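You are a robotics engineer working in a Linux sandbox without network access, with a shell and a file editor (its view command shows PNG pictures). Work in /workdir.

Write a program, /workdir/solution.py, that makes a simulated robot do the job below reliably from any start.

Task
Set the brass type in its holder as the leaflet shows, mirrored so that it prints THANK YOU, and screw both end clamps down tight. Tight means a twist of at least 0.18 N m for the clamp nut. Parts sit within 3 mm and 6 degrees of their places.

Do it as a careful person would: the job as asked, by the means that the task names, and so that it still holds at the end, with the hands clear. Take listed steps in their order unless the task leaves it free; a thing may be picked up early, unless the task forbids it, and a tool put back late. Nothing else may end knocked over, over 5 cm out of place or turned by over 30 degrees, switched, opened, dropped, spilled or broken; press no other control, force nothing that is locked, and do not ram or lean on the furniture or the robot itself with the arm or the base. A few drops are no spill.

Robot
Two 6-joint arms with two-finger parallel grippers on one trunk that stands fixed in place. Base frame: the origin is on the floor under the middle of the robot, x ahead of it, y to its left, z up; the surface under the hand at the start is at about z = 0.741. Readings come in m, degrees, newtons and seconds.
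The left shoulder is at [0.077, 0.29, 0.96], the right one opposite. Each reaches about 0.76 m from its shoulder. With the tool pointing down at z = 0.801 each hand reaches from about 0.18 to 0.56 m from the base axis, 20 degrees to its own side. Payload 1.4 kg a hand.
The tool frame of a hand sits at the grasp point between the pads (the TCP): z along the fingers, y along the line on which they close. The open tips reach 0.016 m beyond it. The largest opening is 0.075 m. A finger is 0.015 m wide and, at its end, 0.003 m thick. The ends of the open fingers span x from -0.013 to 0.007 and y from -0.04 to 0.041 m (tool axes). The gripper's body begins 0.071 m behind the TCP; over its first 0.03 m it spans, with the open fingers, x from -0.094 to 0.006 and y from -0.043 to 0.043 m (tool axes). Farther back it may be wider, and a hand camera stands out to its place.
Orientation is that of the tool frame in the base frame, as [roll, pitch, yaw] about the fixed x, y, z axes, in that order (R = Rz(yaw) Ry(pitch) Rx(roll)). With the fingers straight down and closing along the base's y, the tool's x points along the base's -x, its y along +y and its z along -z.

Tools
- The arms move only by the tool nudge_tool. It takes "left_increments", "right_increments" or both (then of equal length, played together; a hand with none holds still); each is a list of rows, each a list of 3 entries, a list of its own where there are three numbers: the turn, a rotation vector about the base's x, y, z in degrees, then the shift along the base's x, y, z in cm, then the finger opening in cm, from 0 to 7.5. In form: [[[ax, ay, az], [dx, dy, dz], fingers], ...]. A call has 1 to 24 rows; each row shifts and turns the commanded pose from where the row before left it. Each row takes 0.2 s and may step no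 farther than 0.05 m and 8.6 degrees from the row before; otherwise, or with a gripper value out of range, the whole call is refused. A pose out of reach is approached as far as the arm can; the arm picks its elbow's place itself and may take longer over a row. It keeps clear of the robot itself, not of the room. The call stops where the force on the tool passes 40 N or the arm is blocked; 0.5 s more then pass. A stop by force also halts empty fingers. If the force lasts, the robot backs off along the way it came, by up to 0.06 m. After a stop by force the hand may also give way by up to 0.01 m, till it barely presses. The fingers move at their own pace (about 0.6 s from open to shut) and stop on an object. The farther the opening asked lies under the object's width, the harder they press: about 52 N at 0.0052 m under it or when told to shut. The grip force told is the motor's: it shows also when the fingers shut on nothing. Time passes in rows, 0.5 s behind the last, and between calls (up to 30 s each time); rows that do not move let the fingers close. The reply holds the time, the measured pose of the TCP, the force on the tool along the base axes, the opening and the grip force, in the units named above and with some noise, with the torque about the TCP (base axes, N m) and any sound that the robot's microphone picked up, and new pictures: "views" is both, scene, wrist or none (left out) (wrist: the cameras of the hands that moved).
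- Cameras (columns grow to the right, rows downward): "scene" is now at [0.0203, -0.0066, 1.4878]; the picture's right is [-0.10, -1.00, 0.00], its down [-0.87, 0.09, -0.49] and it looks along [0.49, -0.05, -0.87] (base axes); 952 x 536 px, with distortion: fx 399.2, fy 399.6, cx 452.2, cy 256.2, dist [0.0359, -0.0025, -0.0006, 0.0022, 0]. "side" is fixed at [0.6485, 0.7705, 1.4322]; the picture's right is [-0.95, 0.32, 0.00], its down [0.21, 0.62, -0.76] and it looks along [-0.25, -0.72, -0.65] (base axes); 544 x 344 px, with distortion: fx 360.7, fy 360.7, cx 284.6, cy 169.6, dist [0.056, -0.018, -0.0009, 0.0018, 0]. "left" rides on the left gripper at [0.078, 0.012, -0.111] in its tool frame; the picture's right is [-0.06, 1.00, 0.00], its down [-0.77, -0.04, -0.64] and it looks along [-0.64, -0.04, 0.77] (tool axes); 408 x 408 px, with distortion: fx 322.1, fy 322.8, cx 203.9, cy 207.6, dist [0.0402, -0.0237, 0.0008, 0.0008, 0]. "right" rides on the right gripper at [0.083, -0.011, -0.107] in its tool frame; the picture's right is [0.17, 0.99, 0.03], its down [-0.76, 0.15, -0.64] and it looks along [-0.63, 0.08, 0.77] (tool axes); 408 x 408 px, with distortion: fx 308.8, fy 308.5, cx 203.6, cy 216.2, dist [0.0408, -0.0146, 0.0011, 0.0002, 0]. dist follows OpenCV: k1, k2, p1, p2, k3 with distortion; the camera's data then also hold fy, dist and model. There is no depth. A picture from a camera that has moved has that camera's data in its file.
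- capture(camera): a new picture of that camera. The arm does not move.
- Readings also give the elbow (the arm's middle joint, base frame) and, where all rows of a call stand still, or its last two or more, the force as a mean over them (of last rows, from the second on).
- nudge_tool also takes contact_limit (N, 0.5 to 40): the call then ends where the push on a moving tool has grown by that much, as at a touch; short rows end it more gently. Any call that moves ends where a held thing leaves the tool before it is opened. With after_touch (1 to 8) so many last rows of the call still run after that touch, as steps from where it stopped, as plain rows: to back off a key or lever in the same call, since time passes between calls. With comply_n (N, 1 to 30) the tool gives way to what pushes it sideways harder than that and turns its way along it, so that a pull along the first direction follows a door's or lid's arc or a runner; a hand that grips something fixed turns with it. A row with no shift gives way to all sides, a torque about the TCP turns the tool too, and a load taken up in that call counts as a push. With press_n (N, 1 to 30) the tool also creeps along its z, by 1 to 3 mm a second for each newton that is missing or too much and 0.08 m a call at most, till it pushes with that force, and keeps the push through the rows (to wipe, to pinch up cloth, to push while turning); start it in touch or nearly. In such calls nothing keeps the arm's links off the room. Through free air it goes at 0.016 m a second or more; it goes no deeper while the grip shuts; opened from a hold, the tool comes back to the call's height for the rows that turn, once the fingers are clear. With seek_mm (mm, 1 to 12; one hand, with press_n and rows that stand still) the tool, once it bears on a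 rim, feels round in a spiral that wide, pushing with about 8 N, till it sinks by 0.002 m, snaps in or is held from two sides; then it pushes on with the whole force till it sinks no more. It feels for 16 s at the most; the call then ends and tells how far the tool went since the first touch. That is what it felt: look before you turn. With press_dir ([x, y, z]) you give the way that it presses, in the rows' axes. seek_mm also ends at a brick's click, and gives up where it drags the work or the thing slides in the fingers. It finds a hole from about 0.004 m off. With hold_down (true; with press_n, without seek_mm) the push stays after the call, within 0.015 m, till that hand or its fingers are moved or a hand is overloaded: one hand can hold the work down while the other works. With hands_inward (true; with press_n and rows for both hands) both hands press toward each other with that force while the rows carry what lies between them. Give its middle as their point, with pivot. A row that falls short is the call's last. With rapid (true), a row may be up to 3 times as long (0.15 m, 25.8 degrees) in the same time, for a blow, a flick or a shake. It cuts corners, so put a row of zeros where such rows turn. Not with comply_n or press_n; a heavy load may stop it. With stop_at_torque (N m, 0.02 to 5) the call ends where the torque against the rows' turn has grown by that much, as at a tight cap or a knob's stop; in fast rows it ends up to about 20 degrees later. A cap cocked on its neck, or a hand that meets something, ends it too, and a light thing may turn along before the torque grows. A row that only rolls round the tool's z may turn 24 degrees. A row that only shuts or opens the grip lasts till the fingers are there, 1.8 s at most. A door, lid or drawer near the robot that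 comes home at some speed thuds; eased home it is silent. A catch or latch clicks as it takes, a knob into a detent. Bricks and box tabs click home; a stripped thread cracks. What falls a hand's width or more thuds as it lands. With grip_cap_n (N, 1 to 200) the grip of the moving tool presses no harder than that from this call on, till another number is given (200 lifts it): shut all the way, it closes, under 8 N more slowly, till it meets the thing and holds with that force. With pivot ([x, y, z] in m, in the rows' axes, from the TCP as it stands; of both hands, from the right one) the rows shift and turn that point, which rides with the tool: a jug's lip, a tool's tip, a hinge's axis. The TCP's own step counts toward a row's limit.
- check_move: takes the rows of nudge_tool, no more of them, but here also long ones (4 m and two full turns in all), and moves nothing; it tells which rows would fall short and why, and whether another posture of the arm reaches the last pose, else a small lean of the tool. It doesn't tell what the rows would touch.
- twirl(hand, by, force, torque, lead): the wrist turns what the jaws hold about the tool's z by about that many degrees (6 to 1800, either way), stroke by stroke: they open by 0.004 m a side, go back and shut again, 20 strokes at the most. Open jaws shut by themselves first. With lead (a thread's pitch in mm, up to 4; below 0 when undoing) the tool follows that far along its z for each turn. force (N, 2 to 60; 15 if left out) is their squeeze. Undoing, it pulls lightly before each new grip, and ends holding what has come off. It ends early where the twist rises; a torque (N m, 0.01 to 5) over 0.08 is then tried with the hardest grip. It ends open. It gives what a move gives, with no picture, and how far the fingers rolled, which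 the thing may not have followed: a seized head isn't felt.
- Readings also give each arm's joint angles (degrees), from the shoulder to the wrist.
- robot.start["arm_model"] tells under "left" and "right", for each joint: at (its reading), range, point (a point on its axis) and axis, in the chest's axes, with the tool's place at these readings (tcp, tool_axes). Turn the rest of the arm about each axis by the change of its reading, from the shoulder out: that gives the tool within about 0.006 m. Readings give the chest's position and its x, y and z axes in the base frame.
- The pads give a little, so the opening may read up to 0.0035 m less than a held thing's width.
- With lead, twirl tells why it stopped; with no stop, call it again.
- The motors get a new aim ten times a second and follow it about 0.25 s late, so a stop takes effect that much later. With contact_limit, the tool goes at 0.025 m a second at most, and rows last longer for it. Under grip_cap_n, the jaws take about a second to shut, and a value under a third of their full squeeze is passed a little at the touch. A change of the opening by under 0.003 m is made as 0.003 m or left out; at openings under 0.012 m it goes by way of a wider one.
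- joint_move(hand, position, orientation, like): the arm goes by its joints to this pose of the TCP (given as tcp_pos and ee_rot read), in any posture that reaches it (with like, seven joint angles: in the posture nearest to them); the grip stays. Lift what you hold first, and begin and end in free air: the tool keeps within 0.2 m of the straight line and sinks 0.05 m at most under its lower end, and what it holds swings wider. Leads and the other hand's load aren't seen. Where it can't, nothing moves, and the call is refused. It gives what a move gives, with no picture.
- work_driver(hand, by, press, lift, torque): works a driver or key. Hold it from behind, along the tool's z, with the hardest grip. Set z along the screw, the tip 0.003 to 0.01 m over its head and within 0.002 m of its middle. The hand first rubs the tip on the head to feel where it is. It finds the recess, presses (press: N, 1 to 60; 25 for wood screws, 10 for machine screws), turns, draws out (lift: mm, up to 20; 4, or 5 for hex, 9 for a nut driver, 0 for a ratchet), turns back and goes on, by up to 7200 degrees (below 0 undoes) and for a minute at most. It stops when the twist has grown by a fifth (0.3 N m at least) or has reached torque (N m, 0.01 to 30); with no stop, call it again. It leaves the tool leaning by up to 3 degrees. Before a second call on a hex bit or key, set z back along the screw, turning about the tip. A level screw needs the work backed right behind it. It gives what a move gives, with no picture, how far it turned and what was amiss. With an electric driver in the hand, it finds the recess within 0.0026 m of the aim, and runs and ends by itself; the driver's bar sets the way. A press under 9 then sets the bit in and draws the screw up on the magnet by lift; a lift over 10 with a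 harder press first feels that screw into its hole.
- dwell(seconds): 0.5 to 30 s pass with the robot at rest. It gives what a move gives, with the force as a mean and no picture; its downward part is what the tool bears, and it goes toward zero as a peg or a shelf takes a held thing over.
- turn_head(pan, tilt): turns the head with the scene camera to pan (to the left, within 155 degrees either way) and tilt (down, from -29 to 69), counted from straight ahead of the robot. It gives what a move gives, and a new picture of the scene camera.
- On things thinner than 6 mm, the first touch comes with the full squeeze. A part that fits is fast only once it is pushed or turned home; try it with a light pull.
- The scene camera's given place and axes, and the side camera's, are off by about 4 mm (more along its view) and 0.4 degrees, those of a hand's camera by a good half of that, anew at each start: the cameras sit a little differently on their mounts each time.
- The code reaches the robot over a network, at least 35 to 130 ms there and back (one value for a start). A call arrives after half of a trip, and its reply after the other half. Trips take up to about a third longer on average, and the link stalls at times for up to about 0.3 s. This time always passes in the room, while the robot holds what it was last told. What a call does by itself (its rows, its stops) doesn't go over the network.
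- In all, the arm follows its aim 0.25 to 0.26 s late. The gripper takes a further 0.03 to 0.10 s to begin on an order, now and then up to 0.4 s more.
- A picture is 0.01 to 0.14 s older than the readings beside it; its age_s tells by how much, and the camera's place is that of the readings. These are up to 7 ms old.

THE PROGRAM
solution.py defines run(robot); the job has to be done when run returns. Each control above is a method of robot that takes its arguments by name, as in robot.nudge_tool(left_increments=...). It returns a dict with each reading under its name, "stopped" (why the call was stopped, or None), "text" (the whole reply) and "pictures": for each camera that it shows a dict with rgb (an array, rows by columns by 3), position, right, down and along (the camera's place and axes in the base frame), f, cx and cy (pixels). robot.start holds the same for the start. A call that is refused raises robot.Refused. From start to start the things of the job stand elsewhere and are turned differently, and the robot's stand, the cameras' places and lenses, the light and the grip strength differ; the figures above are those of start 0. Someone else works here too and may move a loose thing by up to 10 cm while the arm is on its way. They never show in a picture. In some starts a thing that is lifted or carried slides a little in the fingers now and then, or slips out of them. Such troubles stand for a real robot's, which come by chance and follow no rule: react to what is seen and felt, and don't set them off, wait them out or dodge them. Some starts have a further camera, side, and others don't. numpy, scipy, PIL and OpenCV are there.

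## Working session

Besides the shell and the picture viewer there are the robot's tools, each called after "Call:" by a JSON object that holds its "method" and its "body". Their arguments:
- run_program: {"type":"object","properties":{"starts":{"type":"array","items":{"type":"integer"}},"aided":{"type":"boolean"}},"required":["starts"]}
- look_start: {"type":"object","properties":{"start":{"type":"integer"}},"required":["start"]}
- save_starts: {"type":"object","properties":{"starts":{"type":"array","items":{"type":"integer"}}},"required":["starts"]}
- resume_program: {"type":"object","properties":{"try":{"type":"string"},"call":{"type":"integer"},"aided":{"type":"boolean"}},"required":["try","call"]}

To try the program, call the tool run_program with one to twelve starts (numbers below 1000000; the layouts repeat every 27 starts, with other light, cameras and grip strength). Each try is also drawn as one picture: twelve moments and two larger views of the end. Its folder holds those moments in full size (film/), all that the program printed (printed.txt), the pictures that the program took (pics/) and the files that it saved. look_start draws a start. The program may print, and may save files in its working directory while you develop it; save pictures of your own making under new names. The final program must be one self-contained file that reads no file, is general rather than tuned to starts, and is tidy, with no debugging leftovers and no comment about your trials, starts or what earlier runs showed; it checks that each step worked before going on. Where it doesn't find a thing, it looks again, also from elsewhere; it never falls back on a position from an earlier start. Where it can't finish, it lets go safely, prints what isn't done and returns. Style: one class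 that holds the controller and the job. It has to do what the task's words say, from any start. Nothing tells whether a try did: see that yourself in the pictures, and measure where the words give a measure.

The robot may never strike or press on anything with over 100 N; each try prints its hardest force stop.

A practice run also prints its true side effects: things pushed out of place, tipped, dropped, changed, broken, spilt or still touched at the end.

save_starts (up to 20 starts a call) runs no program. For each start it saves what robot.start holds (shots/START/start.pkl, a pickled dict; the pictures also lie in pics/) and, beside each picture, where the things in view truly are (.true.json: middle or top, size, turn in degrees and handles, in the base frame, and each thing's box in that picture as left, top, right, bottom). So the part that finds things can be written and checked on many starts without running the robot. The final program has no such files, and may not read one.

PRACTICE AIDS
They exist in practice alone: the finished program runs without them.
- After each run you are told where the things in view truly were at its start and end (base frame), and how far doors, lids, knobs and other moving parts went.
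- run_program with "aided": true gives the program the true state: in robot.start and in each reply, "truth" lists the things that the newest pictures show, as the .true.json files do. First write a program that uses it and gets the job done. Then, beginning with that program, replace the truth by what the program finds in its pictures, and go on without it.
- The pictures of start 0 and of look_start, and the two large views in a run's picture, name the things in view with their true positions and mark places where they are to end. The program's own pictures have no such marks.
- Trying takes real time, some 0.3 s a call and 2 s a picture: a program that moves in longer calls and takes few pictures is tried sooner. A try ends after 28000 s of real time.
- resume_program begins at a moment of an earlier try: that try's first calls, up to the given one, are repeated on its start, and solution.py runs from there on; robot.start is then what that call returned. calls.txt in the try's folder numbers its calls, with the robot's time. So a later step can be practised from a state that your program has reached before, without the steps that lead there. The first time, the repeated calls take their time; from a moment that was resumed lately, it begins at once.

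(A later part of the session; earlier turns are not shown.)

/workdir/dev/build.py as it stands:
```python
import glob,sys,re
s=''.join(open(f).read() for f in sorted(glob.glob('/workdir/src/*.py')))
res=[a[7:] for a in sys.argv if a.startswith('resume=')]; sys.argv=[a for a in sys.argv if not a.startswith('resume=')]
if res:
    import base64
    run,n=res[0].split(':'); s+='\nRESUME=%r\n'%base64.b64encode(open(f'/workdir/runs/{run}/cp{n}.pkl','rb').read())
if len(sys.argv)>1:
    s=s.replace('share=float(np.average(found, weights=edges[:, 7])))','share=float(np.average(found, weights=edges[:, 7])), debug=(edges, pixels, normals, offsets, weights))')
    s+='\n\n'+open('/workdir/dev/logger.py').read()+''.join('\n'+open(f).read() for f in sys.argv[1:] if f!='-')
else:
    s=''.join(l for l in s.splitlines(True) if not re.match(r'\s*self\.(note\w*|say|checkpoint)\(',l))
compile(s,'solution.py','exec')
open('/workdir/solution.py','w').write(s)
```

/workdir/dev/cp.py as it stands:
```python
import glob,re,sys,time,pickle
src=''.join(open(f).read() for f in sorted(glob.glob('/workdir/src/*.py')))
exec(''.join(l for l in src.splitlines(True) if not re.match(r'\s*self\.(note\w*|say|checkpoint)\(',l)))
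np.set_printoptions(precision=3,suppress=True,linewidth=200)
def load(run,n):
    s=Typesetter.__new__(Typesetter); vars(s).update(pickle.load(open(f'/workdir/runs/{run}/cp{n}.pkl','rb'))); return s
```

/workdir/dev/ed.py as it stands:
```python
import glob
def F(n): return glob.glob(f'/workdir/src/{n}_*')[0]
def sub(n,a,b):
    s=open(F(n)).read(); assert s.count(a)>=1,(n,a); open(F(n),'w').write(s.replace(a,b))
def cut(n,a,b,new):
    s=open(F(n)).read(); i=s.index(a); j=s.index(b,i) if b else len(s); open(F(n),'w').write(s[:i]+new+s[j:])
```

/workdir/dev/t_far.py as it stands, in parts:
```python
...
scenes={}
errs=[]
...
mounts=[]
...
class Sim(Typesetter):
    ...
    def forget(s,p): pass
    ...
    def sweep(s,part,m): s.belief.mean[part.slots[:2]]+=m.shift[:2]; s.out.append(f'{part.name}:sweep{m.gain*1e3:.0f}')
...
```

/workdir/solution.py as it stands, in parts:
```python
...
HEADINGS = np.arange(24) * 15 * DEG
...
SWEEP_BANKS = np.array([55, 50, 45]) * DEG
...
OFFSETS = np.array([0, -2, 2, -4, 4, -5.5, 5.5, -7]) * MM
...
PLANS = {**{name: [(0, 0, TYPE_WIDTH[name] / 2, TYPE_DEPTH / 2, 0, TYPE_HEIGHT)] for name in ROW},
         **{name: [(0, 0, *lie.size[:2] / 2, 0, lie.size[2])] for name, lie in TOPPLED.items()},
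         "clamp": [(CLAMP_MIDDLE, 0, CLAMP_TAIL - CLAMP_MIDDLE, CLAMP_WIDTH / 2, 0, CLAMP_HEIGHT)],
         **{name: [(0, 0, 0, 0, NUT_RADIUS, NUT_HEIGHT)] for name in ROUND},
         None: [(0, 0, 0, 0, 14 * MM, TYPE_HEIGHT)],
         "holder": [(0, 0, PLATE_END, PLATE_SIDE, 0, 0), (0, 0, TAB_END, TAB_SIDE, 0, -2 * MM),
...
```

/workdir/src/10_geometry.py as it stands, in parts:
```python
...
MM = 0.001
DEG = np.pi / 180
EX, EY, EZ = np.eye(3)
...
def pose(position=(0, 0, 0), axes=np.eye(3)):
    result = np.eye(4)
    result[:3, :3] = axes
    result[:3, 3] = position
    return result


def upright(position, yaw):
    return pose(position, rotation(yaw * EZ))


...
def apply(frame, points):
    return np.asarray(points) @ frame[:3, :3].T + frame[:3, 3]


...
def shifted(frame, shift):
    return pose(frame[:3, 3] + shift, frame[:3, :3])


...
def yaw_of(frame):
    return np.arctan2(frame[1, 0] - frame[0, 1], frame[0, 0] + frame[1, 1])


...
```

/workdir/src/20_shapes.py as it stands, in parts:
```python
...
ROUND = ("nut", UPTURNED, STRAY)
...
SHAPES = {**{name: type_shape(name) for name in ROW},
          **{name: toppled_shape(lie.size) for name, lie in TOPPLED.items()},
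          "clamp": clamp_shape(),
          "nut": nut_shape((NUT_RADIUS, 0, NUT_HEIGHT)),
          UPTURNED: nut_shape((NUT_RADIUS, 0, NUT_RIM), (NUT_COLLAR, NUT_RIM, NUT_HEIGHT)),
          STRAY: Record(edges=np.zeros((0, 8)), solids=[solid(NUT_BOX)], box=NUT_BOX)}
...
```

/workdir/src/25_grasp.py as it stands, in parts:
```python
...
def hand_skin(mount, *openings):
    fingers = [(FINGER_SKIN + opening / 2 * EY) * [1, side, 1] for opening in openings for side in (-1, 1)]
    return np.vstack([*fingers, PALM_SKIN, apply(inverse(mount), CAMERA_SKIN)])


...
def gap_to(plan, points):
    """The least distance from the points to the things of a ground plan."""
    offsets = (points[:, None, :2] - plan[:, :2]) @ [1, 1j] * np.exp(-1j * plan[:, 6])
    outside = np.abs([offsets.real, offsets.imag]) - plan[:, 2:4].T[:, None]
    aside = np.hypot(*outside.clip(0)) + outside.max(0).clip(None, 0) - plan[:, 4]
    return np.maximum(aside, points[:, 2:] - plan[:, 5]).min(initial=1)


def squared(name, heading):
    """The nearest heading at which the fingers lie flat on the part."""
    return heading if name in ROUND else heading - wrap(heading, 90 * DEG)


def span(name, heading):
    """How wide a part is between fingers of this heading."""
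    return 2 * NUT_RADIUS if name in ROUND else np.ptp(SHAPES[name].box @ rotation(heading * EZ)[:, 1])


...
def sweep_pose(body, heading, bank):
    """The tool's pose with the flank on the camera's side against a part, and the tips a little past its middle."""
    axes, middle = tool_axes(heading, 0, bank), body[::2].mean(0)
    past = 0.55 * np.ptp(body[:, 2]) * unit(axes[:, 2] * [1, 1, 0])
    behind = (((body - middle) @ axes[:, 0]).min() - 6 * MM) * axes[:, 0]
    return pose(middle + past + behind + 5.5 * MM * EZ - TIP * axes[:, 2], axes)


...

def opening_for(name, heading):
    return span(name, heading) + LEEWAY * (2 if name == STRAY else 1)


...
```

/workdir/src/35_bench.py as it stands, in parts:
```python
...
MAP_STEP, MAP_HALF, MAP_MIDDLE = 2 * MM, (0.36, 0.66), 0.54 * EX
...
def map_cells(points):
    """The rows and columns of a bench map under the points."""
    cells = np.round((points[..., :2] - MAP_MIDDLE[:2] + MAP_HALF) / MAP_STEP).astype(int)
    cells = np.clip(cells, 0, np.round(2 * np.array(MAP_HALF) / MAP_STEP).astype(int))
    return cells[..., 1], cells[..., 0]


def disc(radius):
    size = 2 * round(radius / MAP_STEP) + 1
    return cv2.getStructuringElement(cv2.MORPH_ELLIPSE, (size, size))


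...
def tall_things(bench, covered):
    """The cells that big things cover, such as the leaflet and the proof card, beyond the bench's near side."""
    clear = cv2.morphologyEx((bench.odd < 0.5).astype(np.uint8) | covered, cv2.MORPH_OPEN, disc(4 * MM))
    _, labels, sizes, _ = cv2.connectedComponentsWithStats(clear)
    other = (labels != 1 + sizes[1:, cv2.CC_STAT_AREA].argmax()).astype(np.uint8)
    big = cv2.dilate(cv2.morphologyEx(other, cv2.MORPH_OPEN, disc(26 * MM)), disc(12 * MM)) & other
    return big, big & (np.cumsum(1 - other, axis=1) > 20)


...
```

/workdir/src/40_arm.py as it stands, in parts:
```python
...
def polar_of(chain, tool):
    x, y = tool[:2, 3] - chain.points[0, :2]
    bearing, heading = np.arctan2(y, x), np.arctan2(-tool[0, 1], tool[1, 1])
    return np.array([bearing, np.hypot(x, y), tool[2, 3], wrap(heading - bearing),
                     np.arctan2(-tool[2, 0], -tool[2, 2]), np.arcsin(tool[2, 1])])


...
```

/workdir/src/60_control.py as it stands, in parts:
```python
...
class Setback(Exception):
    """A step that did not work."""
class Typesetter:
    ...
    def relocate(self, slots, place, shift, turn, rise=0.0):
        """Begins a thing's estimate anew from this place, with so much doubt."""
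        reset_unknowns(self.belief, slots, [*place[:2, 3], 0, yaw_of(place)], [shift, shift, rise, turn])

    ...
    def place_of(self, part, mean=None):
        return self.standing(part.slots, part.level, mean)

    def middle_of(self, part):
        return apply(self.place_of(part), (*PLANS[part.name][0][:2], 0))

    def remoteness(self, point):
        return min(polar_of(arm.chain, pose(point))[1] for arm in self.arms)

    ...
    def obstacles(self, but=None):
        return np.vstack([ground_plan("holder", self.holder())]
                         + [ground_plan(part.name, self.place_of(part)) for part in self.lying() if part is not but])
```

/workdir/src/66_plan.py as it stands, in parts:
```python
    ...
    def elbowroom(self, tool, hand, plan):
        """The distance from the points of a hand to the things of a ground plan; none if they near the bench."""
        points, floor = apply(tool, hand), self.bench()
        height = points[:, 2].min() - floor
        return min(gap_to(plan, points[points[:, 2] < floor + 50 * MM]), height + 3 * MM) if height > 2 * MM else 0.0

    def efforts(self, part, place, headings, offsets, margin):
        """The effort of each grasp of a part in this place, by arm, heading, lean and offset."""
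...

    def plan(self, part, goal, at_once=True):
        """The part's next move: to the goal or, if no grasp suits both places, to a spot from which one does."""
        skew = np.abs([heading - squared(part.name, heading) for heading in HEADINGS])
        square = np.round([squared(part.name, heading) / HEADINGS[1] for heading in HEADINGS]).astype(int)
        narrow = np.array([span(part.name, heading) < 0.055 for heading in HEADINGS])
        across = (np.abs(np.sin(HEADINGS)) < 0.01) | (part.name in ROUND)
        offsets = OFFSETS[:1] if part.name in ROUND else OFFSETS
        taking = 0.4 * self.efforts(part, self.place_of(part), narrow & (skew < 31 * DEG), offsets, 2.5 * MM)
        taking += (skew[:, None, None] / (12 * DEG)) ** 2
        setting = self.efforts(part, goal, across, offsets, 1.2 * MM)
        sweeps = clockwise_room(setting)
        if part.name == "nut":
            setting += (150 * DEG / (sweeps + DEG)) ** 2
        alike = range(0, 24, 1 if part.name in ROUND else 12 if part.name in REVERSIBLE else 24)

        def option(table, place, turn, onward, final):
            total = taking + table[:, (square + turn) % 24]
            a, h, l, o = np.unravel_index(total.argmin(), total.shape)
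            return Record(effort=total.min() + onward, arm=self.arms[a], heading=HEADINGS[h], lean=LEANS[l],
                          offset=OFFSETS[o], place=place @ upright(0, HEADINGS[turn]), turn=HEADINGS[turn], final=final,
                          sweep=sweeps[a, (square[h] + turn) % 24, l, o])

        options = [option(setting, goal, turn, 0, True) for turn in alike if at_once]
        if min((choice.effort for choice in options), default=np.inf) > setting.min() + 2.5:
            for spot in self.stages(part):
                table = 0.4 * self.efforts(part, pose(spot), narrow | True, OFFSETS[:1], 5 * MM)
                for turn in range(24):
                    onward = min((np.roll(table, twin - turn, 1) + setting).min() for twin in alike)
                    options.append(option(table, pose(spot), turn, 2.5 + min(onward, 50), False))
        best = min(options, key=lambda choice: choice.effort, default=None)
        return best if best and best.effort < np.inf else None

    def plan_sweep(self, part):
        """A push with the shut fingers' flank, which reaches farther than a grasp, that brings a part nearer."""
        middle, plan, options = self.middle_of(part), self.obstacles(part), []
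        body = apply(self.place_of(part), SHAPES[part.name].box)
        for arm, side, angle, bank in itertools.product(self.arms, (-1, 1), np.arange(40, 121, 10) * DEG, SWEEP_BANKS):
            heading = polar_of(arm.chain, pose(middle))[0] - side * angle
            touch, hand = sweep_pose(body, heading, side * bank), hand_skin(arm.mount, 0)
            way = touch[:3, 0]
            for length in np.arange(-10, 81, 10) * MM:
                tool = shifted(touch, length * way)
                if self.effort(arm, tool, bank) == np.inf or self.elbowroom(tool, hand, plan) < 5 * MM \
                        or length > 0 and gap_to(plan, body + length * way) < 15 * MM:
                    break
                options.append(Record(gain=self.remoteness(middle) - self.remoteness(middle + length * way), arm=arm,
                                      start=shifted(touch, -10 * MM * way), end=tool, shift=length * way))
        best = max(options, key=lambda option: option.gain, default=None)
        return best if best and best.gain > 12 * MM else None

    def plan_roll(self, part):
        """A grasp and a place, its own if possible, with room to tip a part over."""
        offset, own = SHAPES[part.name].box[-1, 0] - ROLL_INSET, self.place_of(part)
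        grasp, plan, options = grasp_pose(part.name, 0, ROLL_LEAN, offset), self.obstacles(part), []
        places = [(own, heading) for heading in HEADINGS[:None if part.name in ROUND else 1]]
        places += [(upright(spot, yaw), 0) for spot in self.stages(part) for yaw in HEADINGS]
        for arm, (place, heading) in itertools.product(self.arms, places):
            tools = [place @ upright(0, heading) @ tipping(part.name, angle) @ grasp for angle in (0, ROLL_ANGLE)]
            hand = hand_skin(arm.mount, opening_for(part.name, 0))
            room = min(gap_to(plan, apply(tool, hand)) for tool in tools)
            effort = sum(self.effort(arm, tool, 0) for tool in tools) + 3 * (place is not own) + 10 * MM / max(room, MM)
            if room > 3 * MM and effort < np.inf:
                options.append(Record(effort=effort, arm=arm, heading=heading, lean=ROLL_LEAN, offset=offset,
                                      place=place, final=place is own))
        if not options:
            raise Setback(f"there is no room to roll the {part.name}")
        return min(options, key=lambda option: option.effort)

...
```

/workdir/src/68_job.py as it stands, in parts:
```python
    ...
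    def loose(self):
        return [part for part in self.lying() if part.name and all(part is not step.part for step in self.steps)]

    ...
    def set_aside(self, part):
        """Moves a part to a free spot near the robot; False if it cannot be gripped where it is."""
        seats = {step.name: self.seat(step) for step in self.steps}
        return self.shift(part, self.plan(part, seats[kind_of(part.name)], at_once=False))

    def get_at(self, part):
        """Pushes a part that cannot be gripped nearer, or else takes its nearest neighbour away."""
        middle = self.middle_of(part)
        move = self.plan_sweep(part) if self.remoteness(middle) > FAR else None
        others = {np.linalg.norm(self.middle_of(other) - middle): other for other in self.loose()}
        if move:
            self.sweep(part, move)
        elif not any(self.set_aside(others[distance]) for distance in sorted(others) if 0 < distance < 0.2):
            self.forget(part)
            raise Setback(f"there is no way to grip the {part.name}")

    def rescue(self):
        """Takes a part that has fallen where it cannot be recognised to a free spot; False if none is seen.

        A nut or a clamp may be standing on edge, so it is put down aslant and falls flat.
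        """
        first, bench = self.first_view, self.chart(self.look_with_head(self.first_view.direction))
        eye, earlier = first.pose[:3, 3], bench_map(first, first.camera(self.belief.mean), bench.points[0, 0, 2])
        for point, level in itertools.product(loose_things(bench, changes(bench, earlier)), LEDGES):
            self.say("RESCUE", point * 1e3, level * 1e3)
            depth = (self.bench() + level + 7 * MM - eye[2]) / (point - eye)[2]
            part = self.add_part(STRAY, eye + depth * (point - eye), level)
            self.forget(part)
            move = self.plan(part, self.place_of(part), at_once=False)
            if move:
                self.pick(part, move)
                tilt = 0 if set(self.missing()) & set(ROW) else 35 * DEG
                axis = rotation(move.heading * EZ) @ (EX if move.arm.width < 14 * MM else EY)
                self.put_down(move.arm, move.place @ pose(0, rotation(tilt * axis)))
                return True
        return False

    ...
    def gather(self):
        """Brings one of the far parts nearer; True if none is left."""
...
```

```bash
cd /workdir/dev; cat > t_tmp.py <<'E'
from ed import *
sub(66,'''    def plan(self, part, goal, at_once=True):
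        """The part's next move: to the goal or, if no grasp suits both places, to a spot from which one does."""
        skew = np.abs([heading - squared(part.name, heading) for heading in HEADINGS])
        square = np.round([squared(part.name, heading) / HEADINGS[1] for heading in HEADINGS]).astype(int)
        narrow = np.array([span(part.name, heading) < 0.055 for heading in HEADINGS])
        across = (np.abs(np.sin(HEADINGS)) < 0.01) | (part.name in ROUND)
        offsets = OFFSETS[:1] if part.name in ROUND else OFFSETS
        taking = 0.4 * self.efforts(part, self.place_of(part), narrow & (skew < 31 * DEG), offsets, 2.5 * MM)
        taking += (skew[:, None, None] / (12 * DEG)) ** 2
        setting = self.efforts(part, goal, across, offsets, 1.2 * MM)
''','''    def takings(self, part, place):
        """The effort of each grasp that takes a part from this place; the fingers may square it as they close."""
        skew = np.abs([heading - squared(part.name, heading) for heading in HEADINGS])
        narrow = np.array([span(part.name, heading) < 0.055 for heading in HEADINGS])
        table = self.efforts(part, place, narrow & (skew < 31 * DEG), offsets_for(part.name), 2.5 * MM)
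        return 0.4 * table + (skew[:, None, None] / (12 * DEG)) ** 2

    def plan(self, part, goal, at_once=True):
        """The part's next move: to the goal or, if no grasp suits both places, to a spot from which one does."""
        square = np.round([squared(part.name, heading) / HEADINGS[1] for heading in HEADINGS]).astype(int)
        across = (np.abs(np.sin(HEADINGS)) < 0.01) | (part.name in ROUND)
        taking = self.takings(part, self.place_of(part))
        setting = self.efforts(part, goal, across, offsets_for(part.name), 1.2 * MM)
''')
sub(66,'pose(spot), narrow | True, OFFSETS[:1]','pose(spot), HEADINGS >= 0, OFFSETS[:1]')
sub(25,'''def opening_for(name, heading):''','''def offsets_for(name):
    return OFFSETS[:1] if name in ROUND else OFFSETS


def opening_for(name, heading):''')
cut(66,'    def plan_sweep','    def plan_roll','''    def plan_sweep(self, part):
        """A push with the shut fingers' flank, which reaches farther than a grasp, to where a part can be taken."""
        place, middle, plan, options = self.place_of(part), self.middle_of(part), self.obstacles(part), []
        body = apply(place, SHAPES[part.name].box)
        for arm, side, angle, bank in itertools.product(self.arms, (-1, 1), np.arange(40, 121, 10) * DEG, SWEEP_BANKS):
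            heading = polar_of(arm.chain, pose(middle))[0] - side * angle
            touch, hand = sweep_pose(body, heading, side * bank), hand_skin(arm.mount, 0)
            way, effort = touch[:3, 0], 0
            for length in np.arange(-10, 81, 10) * MM:
                tool = shifted(touch, length * way)
                effort = max(effort, self.effort(arm, tool, bank))
                if effort == np.inf or self.elbowroom(tool, hand, plan) < 5 * MM \\
                        or length > 0 and gap_to(plan, body + length * way) < min(gap_to(plan, body) - MM, 15 * MM):
                    break
                if length > 15 * MM:
                    options.append(Record(arm=arm, start=shifted(touch, -10 * MM * way), end=tool, shift=length * way,
                                          gain=self.remoteness(middle) - self.remoteness(middle + length * way),
                                          effort=effort))
        options.sort(key=lambda option: -option.effort)
        easiest = {tuple(np.round(option.shift / (15 * MM))): option for option in options}.values()
        for option in easiest:
            option.onward = self.takings(part, shifted(place, option.shift)).min()
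        return min((option for option in easiest if option.onward < np.inf or option.gain > 12 * MM),
                   key=lambda option: (option.onward, -option.gain), default=None)

''')
cut(68,'    def get_at','    def rescue','''    def clear_round(self, part, radius):
        """Takes the nearest of a part's neighbours away; False if none within the radius can be moved."""
        others = {np.linalg.norm(self.middle_of(other) - self.middle_of(part)): other for other in self.loose()}
        return any(self.set_aside(others[distance]) for distance in sorted(others) if 0 < distance < radius)

    def get_at(self, part):
        """Makes room round a part that cannot be gripped, or pushes it to a better place."""
        if self.clear_round(part, 0.05):
            return
        move = self.plan_sweep(part)
        if move:
            self.sweep(part, move)
        elif not self.clear_round(part, 0.2):
            self.forget(part)
            raise Setback(f"there is no way to grip the {part.name}")

''')
sub(35,'''    return big, big & (np.cumsum(1 - other, axis=1) > 20)''','''    smooth = cv2.morphologyEx(big, cv2.MORPH_OPEN, np.ones_like(disc(16 * MM)))
    return big, smooth & (np.cumsum(1 - other, axis=1) > 20)''')
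E
python3 t_tmp.py; cat > t_far2.py <<'E'
from t_far import *
for s in scenes.values(): s.room=MAP_STEP*cv2.distanceTransform(1-cv2.morphologyEx((s.room==0).astype(np.uint8),cv2.MORPH_OPEN,np.ones((17,17),np.uint8)),cv2.DIST_L2,5)
def two(k):
    rng=np.random.default_rng(k); lay=list(scenes)[k%len(scenes)]; s=copy.deepcopy(scenes[lay]); s.__class__=Sim; s.out=[]
    for a,m,e in zip(s.arms,mounts[rng.integers(len(mounts))],errs[rng.integers(len(errs))]): a.mount=m; s.belief.mean[a.slots]=e
    p=s.parts[rng.integers(13)]
    for _ in range(3000):
        x=np.array([rng.uniform(.6,.71),rng.uniform(-.3,.3),0]); s.relocate(p.slots,upright(x,rng.uniform(0,7))@pose(-PLANS[p.name][0][0]*EX),0,0); b=apply(s.place_of(p),SHAPES[p.name].box)
        if s.remoteness(x)>.625 and s.room[map_cells(b)].min()>.012 and gap_to(s.obstacles(p),b)>.015: break
    else: return None
    t=time.time(); tag=(k,lay,p.name,x[:2].round(3).tolist(),round(yaw_of(s.place_of(p))/DEG))
    try:
        for _ in range(12):
            if s.gather(): return True,tag,s.out,round(time.time()-t)
    except Setback as e: pass
    return False,tag,s.out,round(time.time()-t)
if __name__=='__main__':
    sys.argv.append('spin')
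    with mp.Pool(2) as P: R=P.map(one,[(7,k) for k in (0,1,2,3,4,5,19,25)],1); print(R)
    with mp.Pool(2) as P: R=[r for r in P.map(two,range(100),1) if r]
    print(sum(r[0] for r in R),len(R)); [print(r) for r in R if not r[0] or r[3]>15]
E
export OMP_NUM_THREADS=1 OPENBLAS_NUM_THREADS=1; time python3 t_far2.py
```

```text
[(7, True, ['N:r51-7/0', 'clamp:sweep39', 'clamp:l42+0/0']), (7, True, ['N:r47-6/15', 'clamp:sweep16', 'clamp:r51-7/0']), (7, True, ['N:r47-7/0', 'clamp:sweep25', 'clamp:l47-7/15']), (7, True, ['N:r47-7/0', 'clamp:sweep25', 'clamp:l47-7/15']), (7, True, ['N:r51-7/15', 'clamp:sweep25', 'clamp:l47-7/0']), (7, True, ['N:r53-7/15', 'clamp:sweep25', 'clamp:l47+2/15']), (7, True, ['N:r47-6/0', 'clamp:sweep25', 'clamp:l47-7/15']), (7, True, ['N:r47-7/15', 'clamp:sweep15', 'clamp:r51-7/15'])]
97 100
(False, (18, 7, 'A', [0.674, 0.075], -104), ['T:l22+0/0', 'N:r51-7/15', 'clamp:l15-4/0', 'K:l15+0/0'], 18)
(False, (73, 20, 'clamp', [0.679, 0.113], 15), ['clamp:sweep19', 'nut:r29+0/0', 'heart:l15+0/0'], 9)
(False, (95, 8, 'T', [0.687, -0.05], 103), ['H:r29+0/0', 'N:l29+0/0', 'heart:r22+0/0'], 11)
real	3m26.659s
user	6m47.463s
sys	0m0.161s
```

```bash
cd /workdir; python3 dev/build.py -
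```

```text
(no output)
```

Call:
{"method": "run_program", "body": {"starts": [1006,1007,1011,1016,1034,1038,1033,1017], "aided": true}}

```text
start 1006: the program ran to its end; ended at 1689 s after 1087 calls; force stops 0; side effects: none; picture: runs/046_start1006/film.png
truly, at the start (base frame, m): letter t type middle [0.604, 0.18, 0.747], turned -2.0 degrees; letter h type middle [0.484, 0.16, 0.747], turned 134.0 degrees; letter a type middle [0.406, -0.01, 0.747], turned -74.0 degrees; letter n type middle [0.699, -0.086, 0.747], turned -98.0 degrees; letter k type middle [0.572, 0.247, 0.747], turned 173.0 degrees; heart type middle [0.384, 0.271, 0.747], turned 106.0 degrees; letter y type middle [0.449, 0.097, 0.747], turned -43.0 degrees; letter o type middle [0.456, -0.032, 0.747], turned -147.0 degrees; letter u type middle [0.53, 0.33, 0.747], turned -145.0 degrees; end clamp middle [0.488, 0.046, 0.74], turned -43.0 degrees; end clamp middle [0.68, 0.005, 0.74], turned 58.0 degrees; clamp nut middle [0.518, -0.294, 0.741], turned -87.0 degrees; clamp nut middle [0.411, 0.38, 0.741], turned 12.0 degrees
truly, at the end (base frame, m): letter t type middle [0.561, 0.001, 0.759], turned -86.0 degrees; letter h type middle [0.56, 0.018, 0.759], turned 94.0 degrees; letter a type middle [0.558, 0.036, 0.759], turned -86.0 degrees; letter n type middle [0.557, 0.055, 0.759], turned 93.0 degrees; letter k type middle [0.556, 0.072, 0.759], turned -87.0 degrees; heart type middle [0.555, 0.091, 0.759], turned -87.0 degrees; letter y type middle [0.553, 0.111, 0.759], turned -87.0 degrees; letter o type middle [0.552, 0.129, 0.759], turned 93.0 degrees; letter u type middle [0.551, 0.147, 0.759], turned -87.0 degrees; end clamp middle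 [0.548, 0.183, 0.752], turned 93.0 degrees; end clamp middle [0.562, -0.033, 0.752], turned -87.0 degrees; clamp nut middle [0.563, -0.044, 0.764], turned 63.0 degrees; clamp nut middle [0.547, 0.194, 0.764], turned -78.0 degrees
The type is set and both clamps are tight.
calls 1087 pics 160 t 1689 real 1786 cpu 59

start 1007: the program ran to its end; ended at 1675 s after 1113 calls; force stops 0; side effects: none; picture: runs/046_start1007/film.png
truly, at the start (base frame, m): letter t type middle [0.695, -0.02, 0.753], turned 56.0 degrees; letter h type middle [0.571, -0.057, 0.753], turned 4.0 degrees; letter a type middle [0.478, 0.292, 0.753], turned 24.0 degrees; letter n type middle [0.55, 0.035, 0.753], turned 6.0 degrees; letter k type middle [0.378, -0.095, 0.753], turned 120.0 degrees; heart type middle [0.571, -0.18, 0.753], turned 38.0 degrees; letter y type middle [0.366, 0.054, 0.753], turned 128.0 degrees; letter o type middle [0.516, 0.168, 0.753], turned -70.0 degrees; letter u type middle [0.394, 0.241, 0.753], turned 104.0 degrees; end clamp middle [0.569, -0.383, 0.746], turned 156.0 degrees; end clamp middle [0.539, 0.277, 0.746], turned -139.0 degrees; clamp nut middle [0.413, -0.211, 0.747], turned -16.0 degrees; clamp nut middle [0.503, -0.393, 0.747], turned 163.0 degrees; proof card middle [0.725, -0.271, 0.848], turned -93.0 degrees
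truly, at the end (base frame, m): letter t type middle [0.479, -0.075, 0.765], turned -91.0 degrees; letter h type middle [0.48, -0.059, 0.765], turned 89.0 degrees; letter a type middle [0.48, -0.041, 0.765], turned -91.0 degrees; letter n type middle [0.481, -0.023, 0.765], turned -91.0 degrees; letter k type middle [0.481, -0.006, 0.765], turned -92.0 degrees; heart type middle [0.482, 0.013, 0.765], turned -92.0 degrees; letter y type middle [0.482, 0.034, 0.765], turned -91.0 degrees; letter o type middle [0.483, 0.054, 0.765], turned -91.0 degrees; letter u type middle [0.483, 0.072, 0.765], turned -92.0 degrees; end clamp middle [0.478, -0.109, 0.758], turned -91.0 degrees; end clamp middle [0.484, 0.107, 0.758], turned 88.0 degrees; clamp nut middle [0.478, -0.121, 0.77], turned 154.0 degrees; clamp nut middle [0.484, 0.118, 0.77], turned 74.0 degrees
The type is set and both clamps are tight.
calls 1113 pics 159 t 1675 real 1728 cpu 49

start 1011: the program ran to its end; ended at 1993 s after 1401 calls; force stops 0; side effects: none; picture: runs/046_start1011/film.png
truly, at the start (base frame, m): letter t type middle [0.465, -0.002, 0.749], turned 127.0 degrees; letter h type middle [0.706, 0.021, 0.749], turned 133.0 degrees; letter a type middle [0.384, -0.001, 0.749], turned -121.0 degrees; letter n type middle [0.651, 0.283, 0.749], turned -75.0 degrees; letter k type middle [0.555, -0.167, 0.749], turned -80.0 degrees; heart type middle [0.645, 0.146, 0.749], turned -129.0 degrees; letter y type middle [0.418, 0.298, 0.749], turned 111.0 degrees; letter o type middle [0.513, -0.305, 0.749], turned 126.0 degrees; letter u type middle [0.6, 0.299, 0.749], turned -168.0 degrees; end clamp middle [0.505, -0.398, 0.742], turned 85.0 degrees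; end clamp middle [0.453, 0.083, 0.742], turned -151.0 degrees; clamp nut middle [0.486, 0.373, 0.743], turned 103.0 degrees; clamp nut middle [0.394, -0.21, 0.743], turned 157.0 degrees
truly, at the end (base frame, m): letter t type middle [0.539, -0.059, 0.761], turned -96.0 degrees; letter h type middle [0.54, -0.043, 0.761], turned 84.0 degrees; letter a type middle [0.542, -0.024, 0.761], turned -96.0 degrees; letter n type middle [0.544, -0.006, 0.761], turned -95.0 degrees; letter k type middle [0.545, 0.011, 0.761], turned -95.0 degrees; heart type middle [0.547, 0.031, 0.761], turned -95.0 degrees; letter y type middle [0.549, 0.051, 0.761], turned -95.0 degrees; letter o type middle [0.551, 0.07, 0.761], turned -95.0 degrees; letter u type middle [0.552, 0.088, 0.761], turned -95.0 degrees; end clamp middle [0.535, -0.092, 0.754], turned -95.0 degrees; end clamp middle [0.556, 0.123, 0.754], turned 85.0 degrees; clamp nut middle [0.556, 0.134, 0.766], turned 5.0 degrees; clamp nut middle [0.534, -0.104, 0.766], turned -58.0 degrees
The type is set and both clamps are tight.
calls 1401 pics 180 t 1993 real 2121 cpu 72

start 1016: the program ran to its end; ended at 2803 s after 1889 calls; force stops 0; side effects: none; picture: runs/046_start1016/film.png
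truly, at the start (base frame, m): letter t type middle [0.59, -0.015, 0.744], turned -92.0 degrees; letter h type middle [0.436, 0.405, 0.744], turned -6.0 degrees; letter a type middle [0.425, -0.01, 0.744], turned -72.0 degrees; letter n type middle [0.358, 0.242, 0.744], turned 49.0 degrees; letter k type middle [0.632, -0.097, 0.744], turned -86.0 degrees; heart type middle [0.611, -0.062, 0.744], turned 116.0 degrees; letter y type middle [0.419, 0.126, 0.744], turned 64.0 degrees; letter o type middle [0.467, -0.134, 0.744], turned 1.0 degrees; letter u type middle [0.622, 0.39, 0.744], turned -150.0 degrees; end clamp middle [0.547, -0.184, 0.738], turned 178.0 degrees; end clamp middle [0.693, -0.123, 0.738], turned -36.0 degrees; clamp nut middle [0.332, 0.128, 0.738], turned 9.0 degrees; clamp nut middle [0.426, 0.073, 0.738], turned -16.0 degrees
truly, at the end (base frame, m): letter t type middle [0.526, -0.012, 0.756], turned -90.0 degrees; letter h type middle [0.525, 0.004, 0.756], turned -90.0 degrees; letter a type middle [0.525, 0.022, 0.756], turned -90.0 degrees; letter n type middle [0.525, 0.042, 0.756], turned -90.0 degrees; letter k type middle [0.525, 0.06, 0.756], turned -90.0 degrees; heart type middle [0.525, 0.079, 0.756], turned -90.0 degrees; letter y type middle [0.525, 0.099, 0.756], turned -89.0 degrees; letter o type middle [0.404, -0.212, 0.744], turned -134.0 degrees; letter u type middle [0.622, 0.39, 0.744], turned -150.0 degrees; end clamp middle [0.525, -0.046, 0.75], turned -90.0 degrees; end clamp middle [0.692, -0.12, 0.738], turned -36.0 degrees; clamp nut middle [0.332, 0.128, 0.738], turned 9.0 degrees; clamp nut middle [0.525, -0.058, 0.761], turned 136.0 degrees
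Setback: the clamp was not gripped
Setback: the clamp was not gripped
Setback: the clamp was not gripped
Setback: the clamp was not gripped
Setback: the clamp was not gripped
Setback: the clamp was not gripped
Setback: the clamp was not gripped
Setback: the clamp was not gripped
Setback: the clamp was not gripped
Setback: the clamp was not gripped
Setback: stopped in row 9 (right hand): the held thing left the tool; the commanded pose is now the measured one
Setback: stopped in row 8 (right hand): the held thing left the tool; the commanded pose is now the measured one
Setback: stopped in row 5 (right hand): the held thing left the tool; the commanded pose is now the measured one
Setback: stopped in row 8 (right hand): the held thing left the tool; the commanded pose is now the measured one
Setback: stopped in row 7 (right hand): the held thing left the tool; the commanded pose is now the measured one
Setback: stopped in row 9 (right hand): the held thing left the tool; the commanded pose is now the measured one
Not done: O, U, clamp, nut
calls 1889 pics 364 t 2803 real 2743 cpu 138

start 1034: the program ran to its end; ended at 1772 s after 1170 calls; force stops 0; side effects: none; picture: runs/046_start1034/film.png
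truly, at the start (base frame, m): letter t type middle [0.695, -0.02, 0.753], turned 56.0 degrees; letter h type middle [0.571, -0.057, 0.753], turned 4.0 degrees; letter a type middle [0.478, 0.292, 0.753], turned 24.0 degrees; letter n type middle [0.55, 0.035, 0.753], turned 6.0 degrees; letter k type middle [0.378, -0.095, 0.753], turned 120.0 degrees; heart type middle [0.571, -0.18, 0.753], turned 38.0 degrees; letter y type middle [0.366, 0.054, 0.753], turned 128.0 degrees; letter o type middle [0.516, 0.168, 0.753], turned -70.0 degrees; letter u type middle [0.394, 0.241, 0.753], turned 104.0 degrees; end clamp middle [0.569, -0.383, 0.746], turned 156.0 degrees; end clamp middle [0.539, 0.277, 0.746], turned -139.0 degrees; clamp nut middle [0.413, -0.211, 0.747], turned -16.0 degrees; clamp nut middle [0.503, -0.393, 0.747], turned 163.0 degrees
truly, at the end (base frame, m): letter t type middle [0.48, -0.074, 0.765], turned -91.0 degrees; letter h type middle [0.48, -0.058, 0.765], turned 89.0 degrees; letter a type middle [0.48, -0.04, 0.765], turned -91.0 degrees; letter n type middle [0.481, -0.022, 0.765], turned -91.0 degrees; letter k type middle [0.482, -0.005, 0.765], turned -91.0 degrees; heart type middle [0.482, 0.013, 0.765], turned -92.0 degrees; letter y type middle [0.483, 0.034, 0.765], turned -92.0 degrees; letter o type middle [0.483, 0.054, 0.765], turned -91.0 degrees; letter u type middle [0.483, 0.072, 0.765], turned -91.0 degrees; end clamp middle [0.479, -0.108, 0.758], turned -92.0 degrees; end clamp middle [0.484, 0.106, 0.758], turned 89.0 degrees; clamp nut middle [0.478, -0.121, 0.77], turned 164.0 degrees; clamp nut middle [0.484, 0.118, 0.77], turned 78.0 degrees
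Setback: the K is not where it was
The type is set and both clamps are tight.
calls 1170 pics 164 t 1772 real 1895 cpu 54

start 1038: the program ran to its end; ended at 1873 s after 1175 calls; force stops 0; side effects: none; picture: runs/046_start1038/film.png
truly, at the start (base frame, m): letter t type middle [0.465, -0.002, 0.749], turned 127.0 degrees; letter h type middle [0.706, 0.021, 0.749], turned 133.0 degrees; letter a type middle [0.384, -0.001, 0.749], turned -121.0 degrees; letter n type middle [0.651, 0.283, 0.749], turned -75.0 degrees; letter k type middle [0.555, -0.167, 0.749], turned -80.0 degrees; heart type middle [0.645, 0.146, 0.749], turned -129.0 degrees; letter y type middle [0.418, 0.298, 0.749], turned 111.0 degrees; letter o type middle [0.513, -0.305, 0.749], turned 126.0 degrees; letter u type middle [0.6, 0.299, 0.749], turned -168.0 degrees; end clamp middle [0.505, -0.398, 0.742], turned 85.0 degrees; end clamp middle [0.453, 0.083, 0.742], turned -151.0 degrees; clamp nut middle [0.486, 0.373, 0.743], turned 103.0 degrees; clamp nut middle [0.394, -0.21, 0.743], turned 157.0 degrees
truly, at the end (base frame, m): letter t type middle [0.538, -0.059, 0.761], turned -95.0 degrees; letter h type middle [0.54, -0.042, 0.761], turned 85.0 degrees; letter a type middle [0.542, -0.025, 0.761], turned -96.0 degrees; letter n type middle [0.543, -0.006, 0.761], turned -96.0 degrees; letter k type middle [0.545, 0.013, 0.761], turned -96.0 degrees; heart type middle [0.547, 0.031, 0.761], turned -96.0 degrees; letter y type middle [0.549, 0.052, 0.761], turned -96.0 degrees; letter o type middle [0.551, 0.07, 0.761], turned 84.0 degrees; letter u type middle [0.552, 0.089, 0.761], turned -95.0 degrees; end clamp middle [0.535,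 -0.092, 0.754], turned -95.0 degrees; end clamp middle [0.556, 0.123, 0.754], turned 85.0 degrees; clamp nut middle [0.556, 0.134, 0.766], turned 9.0 degrees; clamp nut middle [0.534, -0.104, 0.766], turned -47.0 degrees
The type is set and both clamps are tight.
calls 1175 pics 171 t 1873 real 1959 cpu 89

start 1033: the program ran to its end; ended at 2053 s after 1374 calls; force stops 0; side effects: none; picture: runs/046_start1033/film.png
truly, at the start (base frame, m): letter t type middle [0.604, 0.181, 0.747], turned -2.0 degrees; letter h type middle [0.483, 0.161, 0.747], turned 134.0 degrees; letter a type middle [0.406, -0.01, 0.747], turned -74.0 degrees; letter n type middle [0.699, -0.086, 0.747], turned -98.0 degrees; letter k type middle [0.572, 0.247, 0.747], turned 173.0 degrees; heart type middle [0.384, 0.271, 0.747], turned 106.0 degrees; letter y type middle [0.449, 0.097, 0.747], turned -43.0 degrees; letter o type middle [0.456, -0.032, 0.747], turned -147.0 degrees; letter u type middle [0.53, 0.33, 0.747], turned -145.0 degrees; end clamp middle [0.488, 0.046, 0.74], turned -43.0 degrees; end clamp middle [0.68, 0.005, 0.74], turned 58.0 degrees; clamp nut middle [0.518, -0.294, 0.741], turned -87.0 degrees; clamp nut middle [0.411, 0.38, 0.741], turned 12.0 degrees
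truly, at the end (base frame, m): letter t type middle [0.561, 0.001, 0.759], turned -87.0 degrees; letter h type middle [0.559, 0.018, 0.759], turned 93.0 degrees; letter a type middle [0.558, 0.036, 0.759], turned -87.0 degrees; letter n type middle [0.557, 0.056, 0.759], turned 94.0 degrees; letter k type middle [0.556, 0.073, 0.759], turned -86.0 degrees; heart type middle [0.554, 0.092, 0.759], turned -86.0 degrees; letter y type middle [0.553, 0.112, 0.759], turned -86.0 degrees; letter o type middle [0.552, 0.13, 0.759], turned 94.0 degrees; letter u type middle [0.551, 0.148, 0.759], turned -86.0 degrees; end clamp middle [0.548, 0.182, 0.752], turned 94.0 degrees; end clamp middle [0.563, -0.033, 0.752], turned -87.0 degrees; clamp nut middle [0.563, -0.044, 0.764], turned 63.0 degrees; clamp nut middle [0.547, 0.194, 0.764], turned -75.0 degrees
Setback: the H is not where it was
Setback: stopped in row 9 (left hand): the held thing left the tool; the commanded pose is now the measured one
The type is set and both clamps are tight.
calls 1374 pics 213 t 2053 real 2108 cpu 72

start 1017: the program ran to its end; ended at 1746 s after 1153 calls; force stops 0; side effects: none; picture: runs/046_start1017/film.png
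truly, at the start (base frame, m): letter t type middle [0.487, -0.284, 0.756], turned -21.0 degrees; letter h type middle [0.369, 0.298, 0.756], turned -29.0 degrees; letter a type middle [0.358, 0.028, 0.756], turned -157.0 degrees; letter n type middle [0.558, 0.228, 0.756], turned 163.0 degrees; letter k type middle [0.317, 0.07, 0.756], turned 103.0 degrees; heart type middle [0.515, 0.054, 0.756], turned -91.0 degrees; letter y type middle [0.641, 0.017, 0.756], turned -164.0 degrees; letter o type middle [0.325, 0.122, 0.756], turned 133.0 degrees; letter u type middle [0.374, -0.189, 0.756], turned 50.0 degrees; end clamp middle [0.351, -0.31, 0.75], turned 133.0 degrees; end clamp middle [0.534, -0.035, 0.75], turned -129.0 degrees; clamp nut middle [0.402, -0.333, 0.751], turned 17.0 degrees; clamp nut middle [0.392, 0.228, 0.751], turned 144.0 degrees
truly, at the end (base frame, m): letter t type middle [0.467, -0.07, 0.768], turned -91.0 degrees; letter h type middle [0.467, -0.053, 0.768], turned -91.0 degrees; letter a type middle [0.468, -0.036, 0.768], turned -91.0 degrees; letter n type middle [0.468, -0.018, 0.768], turned 88.0 degrees; letter k type middle [0.469, -0.001, 0.768], turned -92.0 degrees; heart type middle [0.469, 0.018, 0.768], turned -92.0 degrees; letter y type middle [0.47, 0.038, 0.768], turned -92.0 degrees; letter o type middle [0.47, 0.059, 0.768], turned 87.0 degrees; letter u type middle [0.471, 0.077, 0.768], turned -93.0 degrees; end clamp middle [0.466, -0.103, 0.762], turned -91.0 degrees; end clamp middle [0.471, 0.112, 0.762], turned 88.0 degrees; clamp nut middle [0.466, -0.115, 0.774], turned -115.0 degrees; clamp nut middle [0.472, 0.124, 0.774], turned 61.0 degrees
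The type is set and both clamps are tight.
calls 1153 pics 172 t 1746 real 1846 cpu 67
```

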